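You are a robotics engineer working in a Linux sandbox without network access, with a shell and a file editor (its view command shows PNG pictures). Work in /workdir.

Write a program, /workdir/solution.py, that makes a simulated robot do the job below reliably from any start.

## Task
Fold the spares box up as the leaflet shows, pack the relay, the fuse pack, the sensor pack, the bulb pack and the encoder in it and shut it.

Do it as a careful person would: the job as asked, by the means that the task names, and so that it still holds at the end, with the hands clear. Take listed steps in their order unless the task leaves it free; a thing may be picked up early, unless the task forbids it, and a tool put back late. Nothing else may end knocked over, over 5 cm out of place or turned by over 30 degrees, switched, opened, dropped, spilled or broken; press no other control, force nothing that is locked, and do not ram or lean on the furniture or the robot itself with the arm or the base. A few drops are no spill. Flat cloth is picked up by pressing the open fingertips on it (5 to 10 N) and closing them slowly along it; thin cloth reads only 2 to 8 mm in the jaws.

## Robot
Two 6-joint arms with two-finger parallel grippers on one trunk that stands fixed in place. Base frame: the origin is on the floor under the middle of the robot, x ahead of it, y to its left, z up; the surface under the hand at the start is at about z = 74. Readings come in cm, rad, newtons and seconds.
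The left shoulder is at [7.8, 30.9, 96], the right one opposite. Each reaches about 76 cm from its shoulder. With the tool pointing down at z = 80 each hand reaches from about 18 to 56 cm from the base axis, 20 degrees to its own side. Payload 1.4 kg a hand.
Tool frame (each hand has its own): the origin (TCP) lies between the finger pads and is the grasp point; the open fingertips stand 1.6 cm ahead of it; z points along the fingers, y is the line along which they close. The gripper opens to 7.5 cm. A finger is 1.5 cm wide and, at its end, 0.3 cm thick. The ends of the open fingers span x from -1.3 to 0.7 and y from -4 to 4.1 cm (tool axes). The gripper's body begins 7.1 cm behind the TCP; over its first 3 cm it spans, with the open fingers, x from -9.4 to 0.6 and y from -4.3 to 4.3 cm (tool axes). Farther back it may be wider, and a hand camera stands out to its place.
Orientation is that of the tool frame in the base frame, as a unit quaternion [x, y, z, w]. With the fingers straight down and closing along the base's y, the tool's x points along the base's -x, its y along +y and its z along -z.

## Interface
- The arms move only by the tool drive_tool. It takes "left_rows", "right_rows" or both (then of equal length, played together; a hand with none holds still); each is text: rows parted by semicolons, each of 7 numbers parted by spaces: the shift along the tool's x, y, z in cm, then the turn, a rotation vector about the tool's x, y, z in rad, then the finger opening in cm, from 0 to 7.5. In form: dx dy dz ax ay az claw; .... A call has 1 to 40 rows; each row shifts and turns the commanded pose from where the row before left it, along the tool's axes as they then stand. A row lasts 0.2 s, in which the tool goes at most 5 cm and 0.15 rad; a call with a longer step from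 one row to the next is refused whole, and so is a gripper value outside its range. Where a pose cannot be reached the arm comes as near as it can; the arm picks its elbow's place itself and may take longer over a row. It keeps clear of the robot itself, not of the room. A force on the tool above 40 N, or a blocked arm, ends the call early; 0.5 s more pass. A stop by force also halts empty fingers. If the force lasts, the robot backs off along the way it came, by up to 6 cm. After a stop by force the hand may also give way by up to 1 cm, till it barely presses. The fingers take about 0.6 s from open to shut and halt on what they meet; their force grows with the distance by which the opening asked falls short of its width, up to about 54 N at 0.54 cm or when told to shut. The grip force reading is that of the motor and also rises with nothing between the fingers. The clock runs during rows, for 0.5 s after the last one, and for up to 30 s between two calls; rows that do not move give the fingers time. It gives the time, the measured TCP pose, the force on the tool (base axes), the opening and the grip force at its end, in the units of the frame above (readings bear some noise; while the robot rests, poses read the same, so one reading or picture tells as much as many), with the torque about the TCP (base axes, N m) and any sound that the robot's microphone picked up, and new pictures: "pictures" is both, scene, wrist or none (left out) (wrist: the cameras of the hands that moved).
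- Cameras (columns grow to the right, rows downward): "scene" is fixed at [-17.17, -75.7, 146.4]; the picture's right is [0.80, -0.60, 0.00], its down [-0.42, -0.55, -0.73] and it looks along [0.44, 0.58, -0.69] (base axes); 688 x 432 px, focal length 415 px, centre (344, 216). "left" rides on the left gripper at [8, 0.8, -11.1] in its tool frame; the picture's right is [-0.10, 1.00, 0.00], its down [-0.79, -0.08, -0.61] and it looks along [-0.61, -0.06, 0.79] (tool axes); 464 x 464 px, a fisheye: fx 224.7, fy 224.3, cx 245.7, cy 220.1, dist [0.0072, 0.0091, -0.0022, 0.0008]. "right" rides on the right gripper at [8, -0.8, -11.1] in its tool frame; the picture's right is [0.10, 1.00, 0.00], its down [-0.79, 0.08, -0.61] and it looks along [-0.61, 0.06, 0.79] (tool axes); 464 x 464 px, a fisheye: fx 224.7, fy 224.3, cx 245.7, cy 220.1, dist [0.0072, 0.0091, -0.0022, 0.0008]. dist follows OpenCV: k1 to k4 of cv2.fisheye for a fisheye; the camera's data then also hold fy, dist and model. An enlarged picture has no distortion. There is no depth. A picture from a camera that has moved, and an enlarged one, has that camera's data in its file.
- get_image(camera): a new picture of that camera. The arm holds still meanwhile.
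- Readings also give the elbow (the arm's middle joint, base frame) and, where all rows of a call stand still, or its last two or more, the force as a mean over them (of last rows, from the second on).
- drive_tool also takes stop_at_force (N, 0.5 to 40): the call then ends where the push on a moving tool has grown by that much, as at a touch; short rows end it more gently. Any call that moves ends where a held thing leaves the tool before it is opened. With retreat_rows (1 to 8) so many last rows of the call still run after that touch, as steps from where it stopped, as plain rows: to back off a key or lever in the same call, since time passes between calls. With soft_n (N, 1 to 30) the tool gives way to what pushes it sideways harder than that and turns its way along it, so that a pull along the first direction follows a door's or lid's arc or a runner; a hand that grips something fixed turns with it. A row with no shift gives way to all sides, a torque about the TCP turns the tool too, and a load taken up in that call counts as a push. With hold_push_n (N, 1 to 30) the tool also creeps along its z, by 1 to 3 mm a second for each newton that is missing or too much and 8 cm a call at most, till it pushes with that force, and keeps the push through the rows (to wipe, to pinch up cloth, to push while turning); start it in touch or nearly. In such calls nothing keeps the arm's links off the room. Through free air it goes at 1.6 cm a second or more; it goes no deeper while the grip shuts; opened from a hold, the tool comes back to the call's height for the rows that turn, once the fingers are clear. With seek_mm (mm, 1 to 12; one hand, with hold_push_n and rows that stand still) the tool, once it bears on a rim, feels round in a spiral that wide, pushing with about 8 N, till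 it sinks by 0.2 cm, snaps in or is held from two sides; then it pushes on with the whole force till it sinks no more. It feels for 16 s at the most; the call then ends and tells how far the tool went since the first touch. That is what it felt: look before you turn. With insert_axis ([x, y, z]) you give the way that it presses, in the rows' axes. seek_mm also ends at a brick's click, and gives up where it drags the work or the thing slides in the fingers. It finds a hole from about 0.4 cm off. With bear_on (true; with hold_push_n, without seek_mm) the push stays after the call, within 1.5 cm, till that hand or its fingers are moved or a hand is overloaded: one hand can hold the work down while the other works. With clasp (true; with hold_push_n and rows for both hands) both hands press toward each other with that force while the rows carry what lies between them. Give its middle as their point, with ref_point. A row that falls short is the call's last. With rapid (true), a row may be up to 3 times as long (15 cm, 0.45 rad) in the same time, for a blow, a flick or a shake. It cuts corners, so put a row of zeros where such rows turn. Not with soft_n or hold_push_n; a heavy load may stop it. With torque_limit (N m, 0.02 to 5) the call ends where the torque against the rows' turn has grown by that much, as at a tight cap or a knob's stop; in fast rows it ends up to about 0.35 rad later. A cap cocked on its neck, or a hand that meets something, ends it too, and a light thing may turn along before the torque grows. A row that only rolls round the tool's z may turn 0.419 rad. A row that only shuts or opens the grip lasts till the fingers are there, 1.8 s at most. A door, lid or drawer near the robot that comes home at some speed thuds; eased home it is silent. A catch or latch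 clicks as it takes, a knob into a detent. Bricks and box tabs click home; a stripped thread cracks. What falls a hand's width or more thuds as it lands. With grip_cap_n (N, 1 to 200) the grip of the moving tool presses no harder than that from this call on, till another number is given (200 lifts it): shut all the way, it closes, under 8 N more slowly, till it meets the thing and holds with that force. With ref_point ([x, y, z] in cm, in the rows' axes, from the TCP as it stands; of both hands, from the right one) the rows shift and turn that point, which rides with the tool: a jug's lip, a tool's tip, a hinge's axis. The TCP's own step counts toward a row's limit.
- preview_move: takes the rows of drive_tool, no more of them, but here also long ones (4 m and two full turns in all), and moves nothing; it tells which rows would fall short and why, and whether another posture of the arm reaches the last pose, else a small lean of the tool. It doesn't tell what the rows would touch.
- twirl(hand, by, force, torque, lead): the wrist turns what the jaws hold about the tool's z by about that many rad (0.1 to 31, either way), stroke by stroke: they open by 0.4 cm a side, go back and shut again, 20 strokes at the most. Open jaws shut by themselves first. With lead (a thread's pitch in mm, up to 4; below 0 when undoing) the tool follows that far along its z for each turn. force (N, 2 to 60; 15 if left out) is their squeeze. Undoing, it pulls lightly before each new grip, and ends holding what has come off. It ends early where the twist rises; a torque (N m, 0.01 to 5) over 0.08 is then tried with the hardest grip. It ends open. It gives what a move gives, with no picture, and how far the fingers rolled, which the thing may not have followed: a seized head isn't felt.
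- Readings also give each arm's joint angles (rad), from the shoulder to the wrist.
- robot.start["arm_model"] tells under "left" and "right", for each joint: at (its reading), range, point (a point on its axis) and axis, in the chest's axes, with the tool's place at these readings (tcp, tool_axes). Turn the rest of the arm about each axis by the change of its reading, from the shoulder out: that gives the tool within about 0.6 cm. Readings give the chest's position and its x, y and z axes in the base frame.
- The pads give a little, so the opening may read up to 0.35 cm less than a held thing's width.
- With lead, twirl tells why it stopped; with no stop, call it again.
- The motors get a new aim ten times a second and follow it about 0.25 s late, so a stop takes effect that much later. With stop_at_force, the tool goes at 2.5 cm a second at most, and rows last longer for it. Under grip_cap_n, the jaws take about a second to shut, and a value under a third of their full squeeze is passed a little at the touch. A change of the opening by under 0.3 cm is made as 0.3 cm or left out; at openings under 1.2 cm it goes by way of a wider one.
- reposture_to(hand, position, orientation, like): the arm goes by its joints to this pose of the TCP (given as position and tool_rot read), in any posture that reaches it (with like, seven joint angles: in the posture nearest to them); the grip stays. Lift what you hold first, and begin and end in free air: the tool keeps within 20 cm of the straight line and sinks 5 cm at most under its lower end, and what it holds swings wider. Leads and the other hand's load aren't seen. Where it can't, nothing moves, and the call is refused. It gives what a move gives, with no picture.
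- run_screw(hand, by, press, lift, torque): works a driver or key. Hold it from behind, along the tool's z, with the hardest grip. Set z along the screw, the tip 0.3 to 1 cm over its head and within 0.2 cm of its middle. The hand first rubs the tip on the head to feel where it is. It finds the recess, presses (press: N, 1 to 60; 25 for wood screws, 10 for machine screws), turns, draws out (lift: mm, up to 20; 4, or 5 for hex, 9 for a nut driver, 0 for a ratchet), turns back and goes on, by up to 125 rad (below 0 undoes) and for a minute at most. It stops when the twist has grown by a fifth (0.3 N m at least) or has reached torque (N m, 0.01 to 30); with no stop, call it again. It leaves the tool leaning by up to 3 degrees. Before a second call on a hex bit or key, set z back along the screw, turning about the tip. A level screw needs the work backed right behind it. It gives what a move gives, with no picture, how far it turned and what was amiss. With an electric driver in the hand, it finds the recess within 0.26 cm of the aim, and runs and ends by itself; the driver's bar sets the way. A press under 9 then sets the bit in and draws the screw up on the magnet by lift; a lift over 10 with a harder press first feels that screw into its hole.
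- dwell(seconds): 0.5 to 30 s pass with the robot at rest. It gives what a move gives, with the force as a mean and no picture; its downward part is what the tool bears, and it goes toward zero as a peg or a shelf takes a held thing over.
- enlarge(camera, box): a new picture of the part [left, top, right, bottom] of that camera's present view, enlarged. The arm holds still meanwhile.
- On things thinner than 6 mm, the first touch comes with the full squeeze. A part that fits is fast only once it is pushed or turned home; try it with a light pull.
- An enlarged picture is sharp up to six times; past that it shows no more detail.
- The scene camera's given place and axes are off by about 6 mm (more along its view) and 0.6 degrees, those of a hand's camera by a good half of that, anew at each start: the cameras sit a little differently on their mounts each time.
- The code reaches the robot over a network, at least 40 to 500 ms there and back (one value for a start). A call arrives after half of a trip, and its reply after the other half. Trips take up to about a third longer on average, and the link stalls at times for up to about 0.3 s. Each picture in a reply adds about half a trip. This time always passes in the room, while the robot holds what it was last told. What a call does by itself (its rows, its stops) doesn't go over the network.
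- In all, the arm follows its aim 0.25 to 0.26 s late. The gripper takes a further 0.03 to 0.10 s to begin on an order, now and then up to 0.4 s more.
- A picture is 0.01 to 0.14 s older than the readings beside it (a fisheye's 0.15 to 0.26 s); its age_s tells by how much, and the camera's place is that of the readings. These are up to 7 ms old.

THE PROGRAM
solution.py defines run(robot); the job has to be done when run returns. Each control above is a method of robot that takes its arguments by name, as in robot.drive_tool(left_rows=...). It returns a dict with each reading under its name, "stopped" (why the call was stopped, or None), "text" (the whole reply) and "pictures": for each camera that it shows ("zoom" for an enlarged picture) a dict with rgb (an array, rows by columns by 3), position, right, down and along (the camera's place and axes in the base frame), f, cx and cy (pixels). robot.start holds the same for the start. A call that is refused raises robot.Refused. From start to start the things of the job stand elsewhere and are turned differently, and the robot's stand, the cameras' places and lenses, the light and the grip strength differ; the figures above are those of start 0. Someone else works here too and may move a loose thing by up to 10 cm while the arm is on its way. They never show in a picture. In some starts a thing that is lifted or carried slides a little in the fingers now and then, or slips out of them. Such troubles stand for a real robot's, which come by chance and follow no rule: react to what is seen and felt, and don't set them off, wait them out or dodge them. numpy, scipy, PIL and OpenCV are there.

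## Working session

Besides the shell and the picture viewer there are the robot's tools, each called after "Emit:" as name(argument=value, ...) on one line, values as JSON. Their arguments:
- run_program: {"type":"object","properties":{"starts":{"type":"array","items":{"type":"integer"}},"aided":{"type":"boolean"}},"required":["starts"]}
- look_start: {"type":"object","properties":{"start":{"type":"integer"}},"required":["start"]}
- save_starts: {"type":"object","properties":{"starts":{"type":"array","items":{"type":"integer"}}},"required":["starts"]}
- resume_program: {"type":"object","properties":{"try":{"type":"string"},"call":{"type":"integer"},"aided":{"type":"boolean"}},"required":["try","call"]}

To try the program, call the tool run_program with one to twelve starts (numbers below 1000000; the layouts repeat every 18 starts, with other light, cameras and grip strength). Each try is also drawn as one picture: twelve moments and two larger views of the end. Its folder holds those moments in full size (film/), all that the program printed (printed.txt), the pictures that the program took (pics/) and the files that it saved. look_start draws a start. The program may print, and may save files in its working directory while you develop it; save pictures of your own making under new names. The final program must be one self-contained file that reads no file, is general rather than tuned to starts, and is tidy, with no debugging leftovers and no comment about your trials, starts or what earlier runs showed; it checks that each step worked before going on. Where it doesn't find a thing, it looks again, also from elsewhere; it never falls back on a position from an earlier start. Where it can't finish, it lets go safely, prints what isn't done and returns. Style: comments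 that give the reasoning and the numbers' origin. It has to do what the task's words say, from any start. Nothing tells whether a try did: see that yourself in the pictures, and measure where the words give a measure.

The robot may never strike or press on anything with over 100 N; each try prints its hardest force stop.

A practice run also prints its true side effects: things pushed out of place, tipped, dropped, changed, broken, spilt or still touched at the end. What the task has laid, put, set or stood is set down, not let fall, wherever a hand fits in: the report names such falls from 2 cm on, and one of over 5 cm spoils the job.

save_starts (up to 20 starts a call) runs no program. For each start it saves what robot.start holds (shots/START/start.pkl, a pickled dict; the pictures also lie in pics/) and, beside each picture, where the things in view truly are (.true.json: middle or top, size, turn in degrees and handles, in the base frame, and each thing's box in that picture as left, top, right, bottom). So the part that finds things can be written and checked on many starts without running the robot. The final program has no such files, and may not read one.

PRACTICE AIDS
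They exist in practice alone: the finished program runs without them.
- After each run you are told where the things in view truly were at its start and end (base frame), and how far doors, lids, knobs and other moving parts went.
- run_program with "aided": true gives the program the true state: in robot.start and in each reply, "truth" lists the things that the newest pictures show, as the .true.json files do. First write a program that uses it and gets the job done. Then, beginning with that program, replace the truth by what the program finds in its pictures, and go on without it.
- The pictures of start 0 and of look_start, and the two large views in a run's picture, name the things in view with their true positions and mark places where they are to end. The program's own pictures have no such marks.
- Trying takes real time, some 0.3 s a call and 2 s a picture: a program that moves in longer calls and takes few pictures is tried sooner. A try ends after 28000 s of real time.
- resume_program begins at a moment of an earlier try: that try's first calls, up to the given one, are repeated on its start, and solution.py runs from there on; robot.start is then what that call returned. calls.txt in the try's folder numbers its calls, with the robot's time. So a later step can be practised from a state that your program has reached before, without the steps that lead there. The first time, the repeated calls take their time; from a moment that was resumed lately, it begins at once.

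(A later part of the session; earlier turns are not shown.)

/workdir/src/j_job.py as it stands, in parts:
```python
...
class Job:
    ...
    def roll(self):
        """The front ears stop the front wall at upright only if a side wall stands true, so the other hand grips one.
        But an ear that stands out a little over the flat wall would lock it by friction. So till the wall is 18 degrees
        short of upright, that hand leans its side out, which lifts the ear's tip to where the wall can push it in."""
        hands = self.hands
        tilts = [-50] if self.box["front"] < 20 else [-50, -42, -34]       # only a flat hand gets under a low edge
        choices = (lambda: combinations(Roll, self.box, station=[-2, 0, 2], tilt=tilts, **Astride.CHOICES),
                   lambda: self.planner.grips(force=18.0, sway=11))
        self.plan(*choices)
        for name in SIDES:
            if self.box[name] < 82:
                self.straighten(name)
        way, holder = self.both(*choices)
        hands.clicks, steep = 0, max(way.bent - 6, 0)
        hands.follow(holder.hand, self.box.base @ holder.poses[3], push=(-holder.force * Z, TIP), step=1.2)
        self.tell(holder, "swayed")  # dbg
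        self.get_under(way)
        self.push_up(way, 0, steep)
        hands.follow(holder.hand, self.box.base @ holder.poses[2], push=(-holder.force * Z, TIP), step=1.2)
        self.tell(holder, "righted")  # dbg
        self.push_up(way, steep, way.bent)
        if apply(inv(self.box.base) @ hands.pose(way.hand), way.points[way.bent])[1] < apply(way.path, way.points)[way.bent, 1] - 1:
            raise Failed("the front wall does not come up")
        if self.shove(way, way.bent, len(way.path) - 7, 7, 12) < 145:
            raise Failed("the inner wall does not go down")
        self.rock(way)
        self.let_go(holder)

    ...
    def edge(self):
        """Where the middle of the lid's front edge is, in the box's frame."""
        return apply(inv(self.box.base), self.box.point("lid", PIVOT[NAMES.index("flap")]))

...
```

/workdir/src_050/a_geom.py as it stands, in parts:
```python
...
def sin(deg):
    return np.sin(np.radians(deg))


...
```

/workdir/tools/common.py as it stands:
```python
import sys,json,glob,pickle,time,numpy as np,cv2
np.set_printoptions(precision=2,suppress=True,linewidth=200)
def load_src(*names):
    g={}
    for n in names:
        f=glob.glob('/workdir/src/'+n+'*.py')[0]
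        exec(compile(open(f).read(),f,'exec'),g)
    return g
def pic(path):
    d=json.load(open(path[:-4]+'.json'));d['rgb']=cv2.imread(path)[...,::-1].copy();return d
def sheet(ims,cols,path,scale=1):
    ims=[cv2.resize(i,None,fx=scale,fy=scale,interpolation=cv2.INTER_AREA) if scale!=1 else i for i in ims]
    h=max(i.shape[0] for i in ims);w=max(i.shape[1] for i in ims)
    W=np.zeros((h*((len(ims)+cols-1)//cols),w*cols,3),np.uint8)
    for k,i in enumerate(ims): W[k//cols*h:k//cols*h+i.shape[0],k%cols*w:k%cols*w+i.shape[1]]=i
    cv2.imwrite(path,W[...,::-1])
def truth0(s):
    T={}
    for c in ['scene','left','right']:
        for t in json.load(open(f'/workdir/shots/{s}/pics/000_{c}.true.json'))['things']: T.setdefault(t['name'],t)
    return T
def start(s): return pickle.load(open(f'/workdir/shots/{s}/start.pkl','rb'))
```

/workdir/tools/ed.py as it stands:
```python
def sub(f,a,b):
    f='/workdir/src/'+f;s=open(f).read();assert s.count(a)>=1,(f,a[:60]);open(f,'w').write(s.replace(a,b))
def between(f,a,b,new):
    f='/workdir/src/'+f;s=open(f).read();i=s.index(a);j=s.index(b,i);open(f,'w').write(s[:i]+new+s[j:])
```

```bash
cd /workdir && diff src_050/h_ways.py src/h_ways.py | head -90; cat tools/t18.py
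```

```text
87,88c87,88
<     """A grip on both faces of a standing wall, `height` cm up: to draw the box over the table, or to hold it down
<     with that wall upright. If there is a `sway`, a last pose leans the wall out by that many degrees."""
---
>     """A grip on both faces of a standing wall, `height` cm up and leaning out by `slant` degrees: to draw the box over
>     the table, or to hold it down with that wall upright. If there is a `sway`, a last pose leans it out by that much."""
90c90
<     def __init__(self, name, hand, station, sign, lean, force=0.0, height=2.2, sway=0):
---
>     def __init__(self, name, hand, station, sign, lean, force=0.0, height=2.2, slant=0, sway=0):
93,95c93,95
<         out = np.array([.8, .8, 0, height * sin(sway)]) if name != "front" else -.34
<         self.poses = self.at([0, 0, 0, -sway], 0, out, np.array([6.5, height, height, height]))[:len(self.openings)]
<         self.leant = self.at(-3, 0, .1, height + .2)
---
>         slants = np.array([slant, slant, slant, sway])
>         out = height * sin(slants) + [.8, .8, 0, 0] if name != "front" else -.34
>         self.poses = self.at(-slants, 0, out, np.array([6.5, height, height, height]))[:len(self.openings)]
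98a99,106
> class Nudge(Hold):
>     """A grip on a wing of the raised lid that leans it in."""
> 
>     def __init__(self, box, name, hand, station, sign, lean):
>         super().__init__(name, hand, station, sign, lean, sway=-16)
>         self.poses = inv(box.base) @ box.panels()[NAMES.index("lid")] @ self.poses
> 
> 
157c165
<     WALL, TOP, INNER, OVERLAP = 4.79, .68, 4.67, 1.47
---
>     WALL, TOP, INNER = 4.79, .68, 4.67
167c175,178
<         tips = edge - self.OVERLAP * bearing(np.maximum(up + bend, back)) + .3 * bearing(np.maximum(up + np.minimum(bend, 120), back) - 90)
---
>         # The top's two creases lie so close that a push far out bends only the weaker one, and the tabs then hang too
>         # high. So the tip goes down to 1.6 cm from them as soon as there is room, and stays there till the top is bent.
>         overlap = np.minimum(np.interp(up + 2 * bend, [70, 115], [1.47, 3.1]), np.interp(bend, [115, 150], [3.1, 1.47]))
>         tips = edge - overlap[:, None] * bearing(np.maximum(up + bend, back)) + .3 * bearing(np.maximum(up + np.minimum(bend, 120), back) - 90)
169c180
<         tilts = np.maximum(np.interp(bend, [0, 60, 90, 160], [tilt, max(tilt, -42), -30, 0]) + up - 90, tilt)
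---
>         tilts = np.maximum(np.interp(bend, [0, 60, 90, 160], [tilt, max(tilt, -46), max(tilt, -37), 0]) + up - 90, tilt)
172,174c183,186
<         claws = np.maximum((np.where(up < 90, .15, np.interp(bend, [55, 90], [1, .15])) - (tips * bearing(up - 90)).sum(1)) / np.maximum(sin(up - tilts), .3),
<                            ((tips * bearing(up)).sum(1) - 3.8) / np.maximum(-cos(up - tilts), .1))
<         self.claws = np.clip(claws, 0, np.where(bend > 90, OPEN, np.clip((tips[:, 2] - 2.5) / sin(-tilt), 0, OPEN)))
---
>         outside = (np.where(up < 90, .15, np.interp(bend, [55, 90], [1, .15])) - (tips * bearing(up - 90)).sum(1)) / np.maximum(sin(up - tilts), .3)
>         below = ((tips * bearing(up)).sum(1) - 3.8) / np.maximum(-cos(up - tilts), .1)
>         widest = np.maximum((tips[:, 2] - 2.5) / sin(-tilt), outside * (bend > 90))          # it keeps 2.5 cm off the table
>         self.claws = np.clip(np.minimum(np.maximum(outside, below), widest), 0, OPEN)
178,181c190,195
<         rising = (np.interp(up + bend, [first, first + 9], [-.5, 1.5])[:, None] * bearing(up + bend + 90) -
<                   np.interp(up + bend, [back, back + 25], [4, 0])[:, None] * bearing(up + bend / 2) +
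<                   np.interp(first, [45, 90], [0, 3.5]) * bearing(up + 90))
<         inward, down = (np.interp(bend, [0, 15, 45, 90, 135, 180], f) for f in ([1.5, 3.5, 2.5, 3, 2.5, 1.5], [0, 0, 1, 5, 6, 4]))
---
>         # A strip that is steep already needs less of it, and would fold under it.
>         along = np.interp(up + bend, [back, back + 25, back + 50], [4, 1, 0]) * np.interp(first, [30, 50], [1, .4])
>         rising = (np.interp(up + bend, [first, first + 9], [-.5, 1.8])[:, None] * bearing(up + bend + 90) -
>                   along[:, None] * bearing(up + bend / 2) + np.interp(first, [45, 90], [0, 3.5]) * bearing(up + 90))
>         inward, down = (np.interp(bend, [0, 15, 45, 90, 115, 150, 180], f)
>                         for f in ([1.5, 3.5, 3.5, 3, 3, 2.2, 1.5], [0, 0, 2, 8, 8.5, 5.5, 4]))
from ck import *
for front,first in ((0,25),(0,51),(52,107)):
    b=Box(np.eye(4)).bent({'front':front,'top':first/2,'inner':first/2})
    w=Roll(b,'left',0,1,0,-50);F=inv(w.frame)
    print(front,first,'bent',w.bent)
    for k in list(range(0,len(w.path),4))+[len(w.path)-7]:
        M=F@w.path[k]
        print('  k%d bend %.0f'%(k,w.angles[k]),'in',apply(M,w.finger(w.claws[k],-1))[::2],'out',apply(M,w.finger(w.claws[k],1))[::2],'tilt %.0f claw %.1f'%(atan(M[0,2],-M[2,2]),w.claws[k]),'push',rotate(F,w.pushes[k])[::2])
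```

```bash
cd /workdir/tools && cat > /tmp/x.py <<'EOF'
from ed import *
between('h_ways.py','''        # The top's two creases lie so close''','''        tips = edge - overlap''','''        # The top's two creases lie so close that a push far out bends only the weaker one, and the tabs then hang too
        # high. So the tip goes to 1.6 cm from them till the top is bent: at once if there is room under the edge, else
        # when the wall stands, since friction from sliding there in the rise would bend the top instead of the wall.
        overlap = np.clip((edge[0, 2] - .8) / sin(back), 1.47, 3.1)
        overlap = np.minimum(np.interp(bend - first, [0, 30], [overlap, 3.1]), np.interp(bend, [110, 145], [3.1, 1.47]))
''')
sub('h_ways.py','''along = np.interp(up + bend, [back, back + 25, back + 50], [4, 1, 0]) * np.interp(first, [30, 50], [1, .4])''',
'''along = np.interp(up + bend, [back, back + 25], [4 * np.interp(first, [30, 50], [1, .4]), -.5])''')
sub('j_job.py','''[way.bent, 1] - 1:''','''[way.bent, 1] - 1.6:''')
EOF
PYTHONPATH=. python /tmp/x.py; sed -n '/^class Roll/,/^class Raise/p' ../src/h_ways.py | sed -n 6,20p; cd .. && ./build.sh dev3/hooks.py; cd tools; sed -i 's/((0,25),(0,51),(52,107))/((0,25),(0,40),(52,107))/' t18.py; python t18.py
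```

```text
    def __init__(self, box, hand, station, sign, lean, tilt):
        super().__init__("front", hand, station, sign, lean)
        first, rise = np.clip(box["top,inner"], 0, 150), np.arange(np.clip(box["front"] - 6, 0, 84), 90, 3)
        self.angles = bend = np.r_[first + 0 * rise, np.linspace(first, 180, int((180 - first) / 3) + 1)]
        up, self.bent = np.r_[rise, np.full(len(bend) - len(rise), 90)], len(rise)
        # The edge rides on the finger's back, which is 22 degrees steeper than the finger, till the strip is steeper still.
        edge, back = strip(self.WALL, self.TOP, up, bend, self.INNER), 112 + tilt
        # The top's two creases lie so close that a push far out bends only the weaker one, and the tabs then hang too
        # high. So the tip goes to 1.6 cm from them till the top is bent: at once if there is room under the edge, else
        # when the wall stands, since friction from sliding there in the rise would bend the top instead of the wall.
        overlap = np.clip((edge[0, 2] - .8) / sin(back), 1.47, 3.1)
        overlap = np.minimum(np.interp(bend - first, [0, 30], [overlap, 3.1]), np.interp(bend, [110, 145], [3.1, 1.47]))
        tips = edge - overlap[:, None] * bearing(np.maximum(up + bend, back)) + .3 * bearing(np.maximum(up + np.minimum(bend, 120), back) - 90)
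        tips[:, 2] = np.maximum(tips[:, 2], .35)
0 25 bent 30
  k0 bend 25 in [9.25 0.66] out [9.25 0.66] tilt -50 claw 0.0 push [-3.69 -1.32]
  k4 bend 25 in [8.6  2.63] out [8.7 2.5] tilt -50 claw 0.2 push [-4.72 -0.22]
  k8 bend 25 in [7.55 4.42] out [9.16 2.5 ] tilt -50 claw 2.5 push [-4.57 -1.2 ]
  k12 bend 25 in [6.15 5.95] out [9.05 2.5 ] tilt -50 claw 4.5 push [-4.22 -2.12]
  k16 bend 25 in [4.75 7.1 ] out [8.61 2.5 ] tilt -50 claw 6.0 push [-2.72 -1.23]
  k20 bend 25 in [3.17 7.93] out [7.73 2.5 ] tilt -50 claw 7.1 push [-1.75  0.29]
  k24 bend 25 in [1.46 8.42] out [6.28 2.67] tilt -50 claw 7.5 push [-1.74  0.28]
  k28 bend 25 in [-0.33  8.54] out [3.98 3.4 ] tilt -50 claw 6.7 push [-1.76 -0.09]
  k32 bend 31 in [-1.4   8.04] out [2.43 3.8 ] tilt -48 claw 5.7 push [-3.5  -1.07]
  k36 bend 43 in [-1.54  7.23] out [1.65 3.8 ] tilt -47 claw 4.7 push [-3.5  -1.88]
  k40 bend 55 in [-1.44  6.53] out [1.17 3.8 ] tilt -46 claw 3.8 push [-3.38 -3.39]
  k44 bend 68 in [-1.71  6.23] out [0.83 3.8 ] tilt -44 claw 3.5 push [-3.25 -5.01]
  k48 bend 80 in [-1.93  5.89] out [0.55 3.8 ] tilt -40 claw 3.2 push [-3.11 -6.63]
  k52 bend 92 in [-2.07  5.51] out [0.29 3.8 ] tilt -36 claw 2.9 push [-3.   -8.04]
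  k56 bend 104 in [-2.13  5.12] out [0.19 3.8 ] tilt -30 claw 2.7 push [-3.   -8.28]
  k60 bend 116 in [-2.38  4.6 ] out [0.15 3.52] tilt -23 claw 2.7 push [-2.97 -8.4 ]
  k64 bend 128 in [-2.66  3.84] out [0.15 3.  ] tilt -17 claw 2.9 push [-2.7  -7.36]
  k68 bend 140 in [-2.69  2.97] out [0.15 2.46] tilt -10 claw 2.9 push [-2.42 -6.32]
  k72 bend 153 in [-2.28  2.37] out [0.15 2.2 ] tilt -4 claw 2.4 push [-2.14 -5.37]
  k76 bend 165 in [-1.66  2.05] out [0.15 2.05] tilt 0 claw 1.8 push [-1.85 -4.76]
  k80 bend 177 in [-1.    1.87] out [0.15 1.87] tilt 0 claw 1.1 push [-1.57 -4.15]
  k75 bend 162 in [-1.82  2.12] out [0.15 2.12] tilt 0 claw 2.0 push [-1.93 -4.91]
0 40 bent 30
  k0 bend 40 in [7.98 0.66] out [7.98 0.66] tilt -50 claw 0.0 push [-2.31 -1.34]
  k4 bend 40 in [7.11 2.46] out [7.11 2.46] tilt -50 claw 0.0 push [-3.79 -0.38]
  k8 bend 40 in [5.97 4.01] out [7.24 2.5 ] tilt -50 claw 2.0 push [-3.44 -0.97]
  k12 bend 40 in [5.01 5.16] out [7.24 2.5 ] tilt -50 claw 3.5 push [-2.28 -0.35]
  k16 bend 40 in [3.83 6.09] out [6.84 2.5 ] tilt -50 claw 4.7 push [-1.61  0.53]
  k20 bend 40 in [2.48 6.75] out [6.05 2.5 ] tilt -50 claw 5.6 push [-1.69  0.18]
  k24 bend 40 in [1.02 7.12] out [4.9 2.5] tilt -50 claw 6.0 push [-1.69 -0.17]
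  k28 bend 40 in [-0.48  7.18] out [2.56 3.55] tilt -50 claw 4.7 push [-1.61 -0.52]
  k32 bend 46 in [-1.39  6.91] out [1.52 3.8 ] tilt -47 claw 4.3 push [-3.49 -2.14]
  k36 bend 58 in [-1.62  6.54] out [1.01 3.8 ] tilt -46 claw 3.8 push [-3.35 -3.77]
  k40 bend 70 in [-1.77  6.15] out [0.76 3.8 ] tilt -43 claw 3.5 push [-3.22 -5.39]
  k44 bend 83 in [-1.97  5.8 ] out [0.48 3.8 ] tilt -39 claw 3.2 push [-3.08 -7.01]
  k48 bend 95 in [-2.09  5.42] out [0.27 3.8 ] tilt -34 claw 2.9 push [-3.  -8.1]
  k52 bend 107 in [-2.14  5.02] out [0.16 3.8 ] tilt -28 claw 2.6 push [-3.   -8.34]
  k56 bend 119 in [-2.48  4.43] out [0.15 3.39] tilt -22 claw 2.8 push [-2.91 -8.15]
  k60 bend 131 in [-2.69  3.64] out [0.15 2.87] tilt -15 claw 2.9 push [-2.63 -7.1 ]
  k64 bend 143 in [-2.66  2.75] out [0.15 2.32] tilt -9 claw 2.8 push [-2.35 -6.06]
  k68 bend 156 in [-2.13  2.28] out [0.15 2.19] tilt -2 claw 2.3 push [-2.07 -5.22]
  k72 bend 168 in [-1.5   1.99] out [0.15 1.99] tilt 0 claw 1.7 push [-1.78 -4.61]
  k76 bend 180 in [-0.83  1.85] out [0.15 1.85] tilt 0 claw 1.0 push [-1.5 -4. ]
  k70 bend 162 in [-1.82  2.12] out [0.15 2.12] tilt 0 claw 2.0 push [-1.93 -4.91]
52 107 bent 15
  k0 bend 107 in [1.95 5.1 ] out [4.13 2.5 ] tilt -50 claw 3.4 push [-3.42  1.32]
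  k4 bend 107 in [0.85 5.39] out [3.28 2.5 ] tilt -50 claw 3.8 push [-3.62  0.58]
  k8 bend 107 in [-0.29  5.45] out [1.45 3.52] tilt -48 claw 2.6 push [-3.66 -0.18]
  k12 bend 107 in [-1.42  5.27] out [0.69 3.74] tilt -36 claw 2.6 push [-3.54 -0.94]
  k16 bend 110 in [-2.14  4.92] out [0.15 3.79] tilt -26 claw 2.6 push [-3.  -8.4]
  k20 bend 122 in [-2.55  4.24] out [0.15 3.26] tilt -20 claw 2.9 push [-2.84 -7.88]
  k24 bend 134 in [-2.71  3.42] out [0.15 2.73] tilt -14 claw 2.9 push [-2.56 -6.84]
  k28 bend 147 in [-2.57  2.58] out [0.15 2.24] tilt -7 claw 2.7 push [-2.28 -5.8 ]
  k32 bend 159 in [-1.98  2.19] out [0.15 2.17] tilt -1 claw 2.1 push [-2.   -5.06]
  k36 bend 171 in [-1.34  1.94] out [0.15 1.94] tilt 0 claw 1.5 push [-1.71 -4.46]
  k33 bend 162 in [-1.82  2.12] out [0.15 2.12] tilt 0 claw 2.0 push [-1.93 -4.91]
```

```bash
cd /workdir/tools && export OMP_NUM_THREADS=1 OPENBLAS_NUM_THREADS=1; (timeout 280 python dry.py 050_start13 050_start11 2>&1 | tail -5) & (timeout 280 python dry.py 050_start15 050_start23 2>&1 | tail -5); wait
```

```text
050_start13 ok t=1216 maxcpu 12 draws 7 carries 6 rakes 0 fails 0 room 0
050_start11 ok t=1235 maxcpu 5 draws 5 carries 8 rakes 0 fails 0 room 0
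    for r in Pool(2).imap(one,runs): print(r,flush=True)
             ~~~~~~~~~~~~^^^^^^^^^^
    raise value
FileNotFoundError: [Errno 2] No such file or directory: '/workdir/shots/23/start.pkl'
```

Emit:
run_program(starts=[11,13,14,15,23,0,2,4,7,8,9,10], aided=true)

```text
start 11: the program ran to its end; ended at 1742 s after 795 calls; force stops 0; side effects: none; picture: runs/053_start11/film.png
truly, at the start (base frame, cm): spares box middle [44.3, -16.5, 74.1], turned -178.0 degrees; relay middle [35.6, 18.9, 75.1], turned -123.0 degrees; spares box inside top [44.3, -16.7, 74.3], turned -178.0 degrees; fuse pack middle [35.2, 8.0, 74.9], turned 112.0 degrees; sensor pack middle [48.7, 11.9, 75.1], turned 52.0 degrees; bulb pack middle [68.8, 7.7, 75.0], turned -130.0 degrees; encoder middle [59.1, 11.5, 75.2], turned -174.0 degrees; spares box right side middle [32.2, -17.0, 74.1], turned to 0.0 degrees (shut 90.0, open 0.0); spares box right front ear middle [31.8, -6.3, 74.1], turned to -0.0 degrees (shut 90.0, open 0.0); processor fan middle [40.1, 26.0, 74.7], turned -90.0 degrees; spares box right back ear middle [32.7, -27.5, 74.1], turned to 0.0 degrees (shut 90.0, open 0.0); spares box front wall middle [43.8, -5.9, 74.1], turned to -0.0 degrees (shut 90.0, open 0.0); spares box wall top middle [43.7, -3.2, 74.1], turned to -0.0 degrees (shut 90.0, open 0.0); spares box back wall middle [44.7, -27.1, 74.1], turned to -0.0 degrees (shut 90.0, open 0.0); processor middle [51.1, 23.2, 76.0], turned -90.0 degrees; spares box inner wall middle [43.6, -0.5, 74.1], turned to 0.0 degrees (shut 90.0, open 0.0)
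truly, at the end (base frame, cm): spares box middle [38.0, -10.0, 74.1], turned -176.0 degrees; relay middle [33.0, -15.1, 75.4], turned 96.0 degrees; spares box inside top [38.0, -10.1, 74.3], turned -176.0 degrees; fuse pack middle [37.7, -6.6, 75.2], turned 94.0 degrees; sensor pack middle [32.8, -7.9, 75.4], turned -85.0 degrees; bulb pack middle [37.6, -13.1, 75.3], turned -106.0 degrees; encoder middle [42.3, -4.8, 75.5], turned 132.0 degrees; heat sink middle [40.1, 37.0, 75.5], turned -90.0 degrees; red memory module middle [50.4, 34.2, 76.4], turned -90.0 degrees; processor fan middle [40.1, 26.0, 74.7], turned -90.0 degrees; red memory module middle [54.4, 34.2, 76.4], turned -90.0 degrees; test plate middle [51.6, 57.5, 75.5], turned -90.0 degrees; processor middle [51.1, 23.2, 76.0], turned -90.0 degrees; yellow power module middle [58.4, 34.2, 76.6], turned 0.0 degrees; parts holder middle [56.6, 31.0, 75.3], turned -90.0 degrees; blue graphics card middle [62.4, 34.2, 77.7], turned 180.0 degrees
truly, parts that move: spares box right side turns from 90 (shut) to 0 (open) degrees: 0 at the start, 0 to 137.6 on the way, 90.9 at the end; spares box right front ear turns from 90 (shut) to 0 (open) degrees: -0 at the start, -6.4 to 141.1 on the way, 90 at the end; spares box right back ear turns from 90 (shut) to 0 (open) degrees: 0 at the start, -6.3 to 148.4 on the way, 89.5 at the end; spares box front wall turns from 90 (shut) to 0 (open) degrees: -0 at the start, -0.2 to 90.6 on the way, 89.4 at the end; spares box wall top turns from 90 (shut) to 0 (open) degrees: -0 at the start, -0.1 to 98.5 on the way, 83.6 at the end; spares box back wall turns from 90 (shut) to 0 (open) degrees: -0 at the start, -1.2 to 90.5 on the way, 87.5 at the end; spares box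 inner wall turns from 90 (shut) to 0 (open) degrees: 0 at the start, 0 to 110.1 on the way, 95.5 at the end; spares box right lid wing turns from 90 (shut) to 0 (open) degrees: 0 at the start, 0 to 146.4 on the way, 88.1 at the end
ALL DONE 2

start 13: the program ran to its end; ended at 1955 s after 775 calls; force stops 1, the hardest at 40 N; side effects: none; picture: runs/053_start13/film.png
truly, at the start (base frame, cm): spares box middle [49.1, -21.6, 74.1], turned 160.0 degrees; relay middle [38.6, 15.0, 75.1], turned 178.0 degrees; spares box inside top [49.0, -21.8, 74.3], turned 160.0 degrees; fuse pack middle [35.0, 2.1, 74.9], turned -111.0 degrees; sensor pack middle [51.5, 8.0, 75.1], turned 10.0 degrees; bulb pack middle [67.1, -4.0, 75.0], turned 165.0 degrees; encoder middle [61.8, 8.0, 75.2], turned -76.0 degrees; spares box right side middle [37.7, -17.6, 74.1], turned to 0.0 degrees (shut 90.0, open 0.0); spares box right front ear middle [41.3, -7.5, 74.1], turned to -0.0 degrees (shut 90.0, open 0.0); spares box right back ear middle [34.2, -27.5, 74.1], turned to 0.0 degrees (shut 90.0, open 0.0); test plate middle [51.6, 52.5, 75.5], turned -90.0 degrees; heat sink middle [40.1, 32.0, 75.5], turned -90.0 degrees; spares box front wall middle [52.6, -11.7, 74.1], turned to -0.0 degrees (shut 90.0, open 0.0); spares box back wall middle [45.5, -31.6, 74.1], turned to -0.0 degrees (shut 90.0, open 0.0); spares box wall top middle [53.6, -9.1, 74.1], turned to -0.0 degrees (shut 90.0, open 0.0); spares box inner wall middle [54.5, -6.6, 74.1], turned to 0.0 degrees (shut 90.0, open 0.0)
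truly, at the end (base frame, cm): spares box middle [39.9, -8.2, 74.1], turned -171.0 degrees; relay middle [40.4, -13.3, 75.4], turned 99.0 degrees; spares box inside top [39.9, -8.4, 74.3], turned -171.0 degrees; fuse pack middle [38.7, -5.1, 75.2], turned -82.0 degrees; sensor pack middle [34.3, -7.1, 75.4], turned -80.0 degrees; bulb pack middle [43.6, -3.8, 75.3], turned -79.0 degrees; encoder middle [35.2, -13.7, 75.5], turned -126.0 degrees; red memory module middle [50.4, 29.2, 76.4], turned -90.0 degrees; processor fan middle [40.1, 21.0, 74.7], turned -90.0 degrees; test plate middle [51.6, 52.5, 75.5], turned -90.0 degrees; red memory module middle [54.4, 29.2, 76.4], turned -90.0 degrees; yellow power module middle [58.4, 29.2, 76.6], turned 0.0 degrees; processor middle [51.1, 18.2, 76.0], turned -90.0 degrees; parts holder middle [56.6, 26.0, 75.3], turned -90.0 degrees; blue graphics card middle [62.4, 29.2, 77.7], turned 180.0 degrees
truly, parts that move: spares box right side turns from 90 (shut) to 0 (open) degrees: 0 at the start, 0 to 134.6 on the way, 89.5 at the end; spares box right front ear turns from 90 (shut) to 0 (open) degrees: -0 at the start, -0.8 to 150.7 on the way, 89.6 at the end; spares box right back ear turns from 90 (shut) to 0 (open) degrees: 0 at the start, -0.8 to 152.7 on the way, 89.4 at the end; spares box front wall turns from 90 (shut) to 0 (open) degrees: -0 at the start, -0.2 to 90.7 on the way, 89.4 at the end; spares box back wall turns from 90 (shut) to 0 (open) degrees: -0 at the start, -1 to 90.5 on the way, 87.2 at the end; spares box wall top turns from 90 (shut) to 0 (open) degrees: -0 at the start, -0 to 97.8 on the way, 83.6 at the end; spares box inner wall turns from 90 (shut) to 0 (open) degrees: 0 at the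 start, 0 to 108.5 on the way, 95.5 at the end; spares box right lid wing turns from 90 (shut) to 0 (open) degrees: 0 at the start, 0 to 154.9 on the way, 89.4 at the end
ALL DONE 2

start 14: the program ran to its end; ended at 1758 s after 799 calls; force stops 2, the hardest at 40 N; side effects: none; picture: runs/053_start14/film.png
truly, at the start (base frame, cm): spares box middle [30.5, -26.2, 74.1], turned -179.0 degrees; relay middle [23.4, 3.8, 75.1], turned 63.0 degrees; spares box inside top [30.5, -26.3, 74.3], turned -179.0 degrees; fuse pack middle [39.7, -3.5, 74.9], turned 27.0 degrees; sensor pack middle [41.5, 4.8, 75.1], turned -90.0 degrees; bulb pack middle [47.6, -4.7, 75.0], turned 79.0 degrees; encoder middle [56.5, -11.5, 75.2], turned -170.0 degrees; processor middle [41.1, 13.2, 76.0], turned -90.0 degrees; processor fan middle [30.1, 16.0, 74.7], turned -90.0 degrees; spares box left side middle [42.5, -25.9, 74.1], turned to 0.0 degrees (shut 90.0, open 0.0); spares box front wall middle [30.2, -15.6, 74.1], turned to -0.0 degrees (shut 90.0, open 0.0); spares box back wall middle [30.7, -36.8, 74.1], turned to -0.0 degrees (shut 90.0, open 0.0); spares box left front ear middle [42.3, -15.2, 74.1], turned to -0.0 degrees (shut 90.0, open 0.0); coin cell middle [47.1, 13.2, 76.0], turned -90.0 degrees; spares box wall top middle [30.2, -12.9, 74.1], turned to -0.0 degrees (shut 90.0, open 0.0); spares box left back ear middle [42.7, -36.4, 74.1], turned to 0.0 degrees (shut 90.0, open 0.0)
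truly, at the end (base frame, cm): spares box middle [40.5, -17.8, 74.1], turned 173.0 degrees; relay middle [44.6, -23.4, 75.4], turned 83.0 degrees; spares box inside top [40.5, -17.9, 74.3], turned 173.0 degrees; fuse pack middle [39.7, -22.5, 75.2], turned -99.0 degrees; sensor pack middle [35.5, -14.7, 75.4], turned 82.0 degrees; bulb pack middle [40.3, -15.1, 75.3], turned -96.0 degrees; encoder middle [35.0, -22.5, 75.5], turned 2.0 degrees; test plate middle [41.6, 47.5, 75.5], turned -90.0 degrees; heat sink middle [30.1, 27.0, 75.5], turned -90.0 degrees; red memory module middle [40.4, 24.2, 76.4], turned -90.0 degrees; red memory module middle [44.4, 24.2, 76.4], turned -90.0 degrees; yellow power module middle [48.4, 24.2, 76.6], turned 0.0 degrees; blue graphics card middle [52.4, 24.2, 77.7], turned 180.0 degrees; spares box right back ear middle [32.6, -24.6, 76.6], turned to 91.8 degrees (shut 90.0, open 0.0); processor fan middle [30.1, 16.0, 74.7], turned -90.0 degrees; parts holder middle [46.6, 21.0, 75.3], turned -90.0 degrees
truly, parts that move: spares box left side turns from 90 (shut) to 0 (open) degrees: 0 at the start, 0 to 142.5 on the way, 89.2 at the end; spares box front wall turns from 90 (shut) to 0 (open) degrees: -0 at the start, -0.2 to 90.6 on the way, 89.4 at the end; spares box back wall turns from 90 (shut) to 0 (open) degrees: -0 at the start, -1.4 to 18.6 on the way, 18.5 at the end; spares box left front ear turns from 90 (shut) to 0 (open) degrees: -0 at the start, -18.1 to 150.6 on the way, 90.1 at the end; spares box wall top turns from 90 (shut) to 0 (open) degrees: -0 at the start, -0 to 97 on the way, 84 at the end; spares box left back ear turns from 90 (shut) to 0 (open) degrees: 0 at the start, -18 to 161.7 on the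 way, 95.2 at the end; spares box inner wall turns from 90 (shut) to 0 (open) degrees: 0 at the start, -0.2 to 107.7 on the way, 95.1 at the end; spares box right side turns from 90 (shut) to 0 (open) degrees: -0 at the start, -0 to 137 on the way, 89.5 at the end
ALL DONE 2

start 15: the program ran to its end; ended at 2019 s after 948 calls; force stops 5, the hardest at 40 N; side effects: none; picture: runs/053_start15/film.png
truly, at the start (base frame, cm): spares box middle [30.9, -26.5, 74.1], turned 154.0 degrees; relay middle [18.0, -9.4, 75.1], turned -74.0 degrees; spares box inside top [30.8, -26.7, 74.3], turned 154.0 degrees; fuse pack middle [32.8, -2.8, 74.9], turned -31.0 degrees; sensor pack middle [42.1, 0.5, 75.1], turned 68.0 degrees; bulb pack middle [20.8, 6.1, 75.0], turned -78.0 degrees; encoder middle [32.0, 4.5, 75.2], turned -89.0 degrees; spares box right front ear middle [24.8, -11.6, 74.1], turned to -0.0 degrees (shut 90.0, open 0.0); processor middle [36.1, 13.2, 76.0], turned -90.0 degrees; processor fan middle [25.1, 16.0, 74.7], turned -90.0 degrees; spares box front wall middle [35.5, -17.0, 74.1], turned to -0.0 degrees (shut 90.0, open 0.0); spares box right side middle [20.0, -21.2, 74.1], turned to 0.0 degrees (shut 90.0, open 0.0); spares box wall top middle [36.7, -14.6, 74.1], turned to -0.0 degrees (shut 90.0, open 0.0); spares box inner wall middle [37.9, -12.2, 74.1], turned to -0.0 degrees (shut 90.0, open 0.0); spares box back wall middle [26.2, -36.0, 74.1], turned to -0.0 degrees (shut 90.0, open 0.0); spares box left side middle [41.7, -31.9, 74.1], turned to 0.0 degrees (shut 90.0, open 0.0)
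truly, at the end (base frame, cm): spares box middle [39.5, -0.6, 74.1], turned -162.0 degrees; relay middle [33.1, 0.5, 75.4], turned 107.0 degrees; spares box inside top [39.6, -0.8, 74.3], turned -162.0 degrees; fuse pack middle [40.7, -4.4, 75.2], turned -73.0 degrees; sensor pack middle [44.1, -1.0, 75.4], turned 113.0 degrees; bulb pack middle [38.0, 1.5, 75.3], turned 108.0 degrees; encoder middle [35.2, -6.0, 75.5], turned -62.0 degrees; test plate middle [36.6, 47.5, 75.5], turned -90.0 degrees; heat sink middle [25.1, 27.0, 75.5], turned -90.0 degrees; red memory module middle [35.5, 24.3, 76.4], turned -89.0 degrees; red memory module middle [39.5, 24.4, 76.4], turned -89.0 degrees; yellow power module middle [43.5, 24.5, 76.6], turned 1.0 degrees; blue graphics card middle [47.4, 24.5, 77.7], turned -179.0 degrees; parts holder middle [41.7, 21.2, 75.3], turned -89.0 degrees; processor fan middle [25.1, 16.0, 74.7], turned -90.0 degrees; leaflet middle [66.0, 47.5, 87.3], turned -90.0 degrees
truly, parts that move: spares box right front ear turns from 90 (shut) to 0 (open) degrees: -0 at the start, -3.7 to 152.5 on the way, 89.6 at the end; spares box front wall turns from 90 (shut) to 0 (open) degrees: -0 at the start, -0.2 to 92.4 on the way, 89.5 at the end; spares box right side turns from 90 (shut) to 0 (open) degrees: 0 at the start, 0 to 136.3 on the way, 90.7 at the end; spares box wall top turns from 90 (shut) to 0 (open) degrees: -0 at the start, -0 to 80.8 on the way, 79.9 at the end; spares box inner wall turns from 90 (shut) to 0 (open) degrees: -0 at the start, -0 to 110.2 on the way, 99.1 at the end; spares box back wall turns from 90 (shut) to 0 (open) degrees: -0 at the start, -0.6 to 87.2 on the way, 87.2 at the end; spares box left side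 turns from 90 (shut) to 0 (open) degrees: 0 at the start, 0 to 140.8 on the way, 89.5 at the end; spares box left front ear turns from 90 (shut) to 0 (open) degrees: -0 at the start, -13.1 to 153 on the way, 90.8 at the end
ALL DONE 2

start 23: the program ran to its end; ended at 1714 s after 775 calls; force stops 3, the hardest at 40 N; side effects: none; picture: runs/053_start23/film.png
truly, at the start (base frame, cm): spares box middle [37.7, -9.3, 74.1], turned -167.0 degrees; relay middle [53.0, -0.2, 75.1], turned -76.0 degrees; spares box inside top [37.8, -9.5, 74.3], turned -167.0 degrees; fuse pack middle [32.6, 15.1, 74.9], turned -113.0 degrees; sensor pack middle [20.3, 13.5, 75.1], turned 58.0 degrees; bulb pack middle [46.0, 16.3, 75.0], turned 172.0 degrees; encoder middle [55.0, 15.5, 75.2], turned 41.0 degrees; spares box right side middle [26.0, -12.0, 74.1], turned to 0.0 degrees (shut 90.0, open 0.0); test plate middle [36.6, 57.5, 75.5], turned -90.0 degrees; spares box right back ear middle [28.4, -22.3, 74.1], turned to 0.0 degrees (shut 90.0, open 0.0); spares box back wall middle [40.1, -19.6, 74.1], turned to -0.0 degrees (shut 90.0, open 0.0); spares box right front ear middle [23.5, -1.6, 74.1], turned to -0.0 degrees (shut 90.0, open 0.0); spares box front wall middle [35.3, 1.0, 74.1], turned to -0.0 degrees (shut 90.0, open 0.0); spares box wall top middle [34.7, 3.7, 74.1], turned to -0.0 degrees (shut 90.0, open 0.0); heat sink middle [25.1, 37.0, 75.5], turned -90.0 degrees; red memory module middle [35.4, 34.2, 76.4], turned -90.0 degrees
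truly, at the end (base frame, cm): spares box middle [38.1, -4.1, 74.1], turned -176.0 degrees; relay middle [33.8, -10.0, 75.4], turned -84.0 degrees; spares box inside top [38.1, -4.2, 74.3], turned -176.0 degrees; fuse pack middle [32.6, -1.4, 75.2], turned -85.0 degrees; sensor pack middle [38.3, -7.6, 75.4], turned 94.0 degrees; bulb pack middle [37.7, -0.8, 75.3], turned 98.0 degrees; encoder middle [42.6, -0.1, 75.5], turned -14.0 degrees; red memory module middle [35.4, 34.2, 76.4], turned -90.0 degrees; red memory module middle [39.4, 34.2, 76.4], turned -90.0 degrees; yellow power module middle [43.4, 34.2, 76.6], turned 0.0 degrees; blue graphics card middle [47.4, 34.2, 77.7], turned 180.0 degrees; test plate middle [36.6, 57.5, 75.5], turned -90.0 degrees; parts holder middle [41.6, 31.0, 75.3], turned -90.0 degrees; processor middle [36.1, 23.2, 76.0], turned -90.0 degrees; coin cell middle [42.1, 23.2, 76.0], turned -90.0 degrees; purple licence dongle middle [47.8, 23.2, 76.9], turned -90.0 degrees
truly, parts that move: spares box right side turns from 90 (shut) to 0 (open) degrees: 0 at the start, 0 to 134.2 on the way, 89.6 at the end; spares box right back ear turns from 90 (shut) to 0 (open) degrees: 0 at the start, -0.3 to 151.8 on the way, 89.4 at the end; spares box back wall turns from 90 (shut) to 0 (open) degrees: -0 at the start, -2 to 90.5 on the way, 87.2 at the end; spares box right front ear turns from 90 (shut) to 0 (open) degrees: -0 at the start, -0.2 to 153.6 on the way, 89.6 at the end; spares box front wall turns from 90 (shut) to 0 (open) degrees: -0 at the start, -0.3 to 90.6 on the way, 89.4 at the end; spares box wall top turns from 90 (shut) to 0 (open) degrees: -0 at the start, -0 to 98.6 on the way, 83.3 at the end; spares box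 inner wall turns from 90 (shut) to 0 (open) degrees: 0 at the start, 0 to 108 on the way, 95.8 at the end; spares box left side turns from 90 (shut) to 0 (open) degrees: 0 at the start, -0.1 to 133.9 on the way, 89.6 at the end
ALL DONE 2

start 0: the program ran to its end; ended at 1865 s after 787 calls; force stops 2, the hardest at 43 N; side effects: none; picture: runs/053_start0/film.png
truly, at the start (base frame, cm): spares box middle [30.9, -22.0, 74.1], turned 152.0 degrees; relay middle [21.5, 12.7, 75.1], turned -153.0 degrees; spares box inside top [30.8, -22.2, 74.3], turned 152.0 degrees; fuse pack middle [32.7, 5.1, 74.9], turned -112.0 degrees; sensor pack middle [61.0, 5.4, 75.1], turned 59.0 degrees; bulb pack middle [43.4, 2.6, 75.0], turned -113.0 degrees; encoder middle [25.8, 3.2, 75.2], turned -147.0 degrees; spares box front wall middle [35.9, -12.7, 74.1], turned to -0.0 degrees (shut 90.0, open 0.0); spares box wall top middle [37.2, -10.3, 74.1], turned to -0.0 degrees (shut 90.0, open 0.0); spares box inner wall middle [38.5, -7.9, 74.1], turned to -0.0 degrees (shut 90.0, open 0.0); spares box left front ear middle [46.6, -18.3, 74.1], turned to -0.0 degrees (shut 90.0, open 0.0); spares box left side middle [41.5, -27.8, 74.1], turned to 0.0 degrees (shut 90.0, open 0.0); spares box right front ear middle [25.4, -6.9, 74.1], turned to -0.0 degrees (shut 90.0, open 0.0); spares box right side middle [20.3, -16.3, 74.1], turned to 0.0 degrees (shut 90.0, open 0.0); spares box back wall middle [25.9, -31.3, 74.1], turned to -0.0 degrees (shut 90.0, open 0.0); heat sink middle [25.1, 32.0, 75.5], turned -90.0 degrees
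truly, at the end (base frame, cm): spares box middle [40.0, -17.9, 74.1], turned 167.0 degrees; relay middle [43.2, -24.2, 75.4], turned 75.0 degrees; spares box inside top [40.0, -18.0, 74.3], turned 167.0 degrees; fuse pack middle [35.2, -13.5, 75.2], turned -102.0 degrees; sensor pack middle [40.3, -15.6, 75.4], turned 77.0 degrees; bulb pack middle [33.7, -20.7, 75.3], turned -105.0 degrees; encoder middle [38.3, -23.0, 75.5], turned -176.0 degrees; heat sink middle [25.1, 32.0, 75.5], turned -90.0 degrees; red memory module middle [39.4, 29.2, 76.4], turned -90.0 degrees; test plate middle [36.6, 52.5, 75.5], turned -90.0 degrees; yellow power module middle [43.4, 29.2, 76.6], turned 0.0 degrees; blue graphics card middle [47.4, 29.2, 77.7], turned 180.0 degrees; parts holder middle [41.6, 26.0, 75.3], turned -90.0 degrees; processor middle [36.1, 18.2, 76.0], turned -90.0 degrees; purple licence dongle middle [47.8, 18.2, 76.9], turned -90.0 degrees; spares box right back ear middle [31.5, -23.9, 76.6], turned to 89.4 degrees (shut 90.0, open 0.0)
truly, parts that move: spares box front wall turns from 90 (shut) to 0 (open) degrees: -0 at the start, -0.2 to 90.6 on the way, 89.4 at the end; spares box wall top turns from 90 (shut) to 0 (open) degrees: -0 at the start, -0 to 98.7 on the way, 84.2 at the end; spares box inner wall turns from 90 (shut) to 0 (open) degrees: -0 at the start, -0.5 to 107 on the way, 94.9 at the end; spares box left front ear turns from 90 (shut) to 0 (open) degrees: -0 at the start, -3.8 to 149.2 on the way, 89.6 at the end; spares box left side turns from 90 (shut) to 0 (open) degrees: 0 at the start, 0 to 136.3 on the way, 89.6 at the end; spares box right front ear turns from 90 (shut) to 0 (open) degrees: -0 at the start, -21.2 to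 145.4 on the way, 89.6 at the end; spares box right side turns from 90 (shut) to 0 (open) degrees: 0 at the start, 0 to 143.7 on the way, 89.6 at the end; spares box back wall turns from 90 (shut) to 0 (open) degrees: -0 at the start, -0.9 to 90.5 on the way, 87.2 at the end
ALL DONE 2

start 2: the program ran to its end; ended at 2508 s after 1104 calls; force stops 0; side effects: none; picture: runs/053_start2/film.png
truly, at the start (base frame, cm): spares box middle [48.9, -5.0, 74.1], turned -155.0 degrees; relay middle [61.0, 15.3, 75.1], turned -69.0 degrees; spares box inside top [49.0, -5.1, 74.3], turned -155.0 degrees; fuse pack middle [47.3, 19.6, 74.9], turned 100.0 degrees; sensor pack middle [38.9, 18.8, 75.1], turned 166.0 degrees; bulb pack middle [55.1, 25.4, 75.0], turned -80.0 degrees; encoder middle [74.9, 15.0, 75.2], turned -122.0 degrees; spares box right front ear middle [33.5, -0.2, 74.1], turned to -0.0 degrees (shut 90.0, open 0.0); spares box right side middle [37.9, -10.0, 74.1], turned to 0.0 degrees (shut 90.0, open 0.0); spares box front wall middle [44.5, 4.6, 74.1], turned to -0.0 degrees (shut 90.0, open 0.0); spares box wall top middle [43.4, 7.1, 74.1], turned to -0.0 degrees (shut 90.0, open 0.0); spares box inner wall middle [42.3, 9.6, 74.1], turned to 0.0 degrees (shut 90.0, open 0.0); spares box right back ear middle [42.3, -19.6, 74.1], turned to 0.0 degrees (shut 90.0, open 0.0); heat sink middle [45.1, 47.0, 75.5], turned -90.0 degrees; spares box back wall middle [53.3, -14.6, 74.1], turned to -0.0 degrees (shut 90.0, open 0.0); spares box right lid wing middle [47.6, -28.6, 74.1], turned to 0.0 degrees (shut 90.0, open 0.0)
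truly, at the end (base frame, cm): spares box middle [44.4, -3.3, 74.1], turned -161.0 degrees; relay middle [45.8, -7.6, 75.4], turned -70.0 degrees; spares box inside top [44.4, -3.4, 74.3], turned -161.0 degrees; fuse pack middle [43.2, -0.2, 75.2], turned -71.0 degrees; sensor pack middle [38.8, -3.9, 75.4], turned 109.0 degrees; bulb pack middle [47.5, 1.7, 75.3], turned -72.0 degrees; encoder middle [50.7, -7.0, 75.5], turned -179.0 degrees; heat sink middle [45.1, 47.0, 75.5], turned -90.0 degrees; processor fan middle [45.1, 36.0, 74.7], turned -90.0 degrees; red memory module middle [55.4, 44.2, 76.4], turned -90.0 degrees; processor middle [56.1, 33.2, 76.0], turned -90.0 degrees; red memory module middle [59.4, 44.2, 76.4], turned -90.0 degrees
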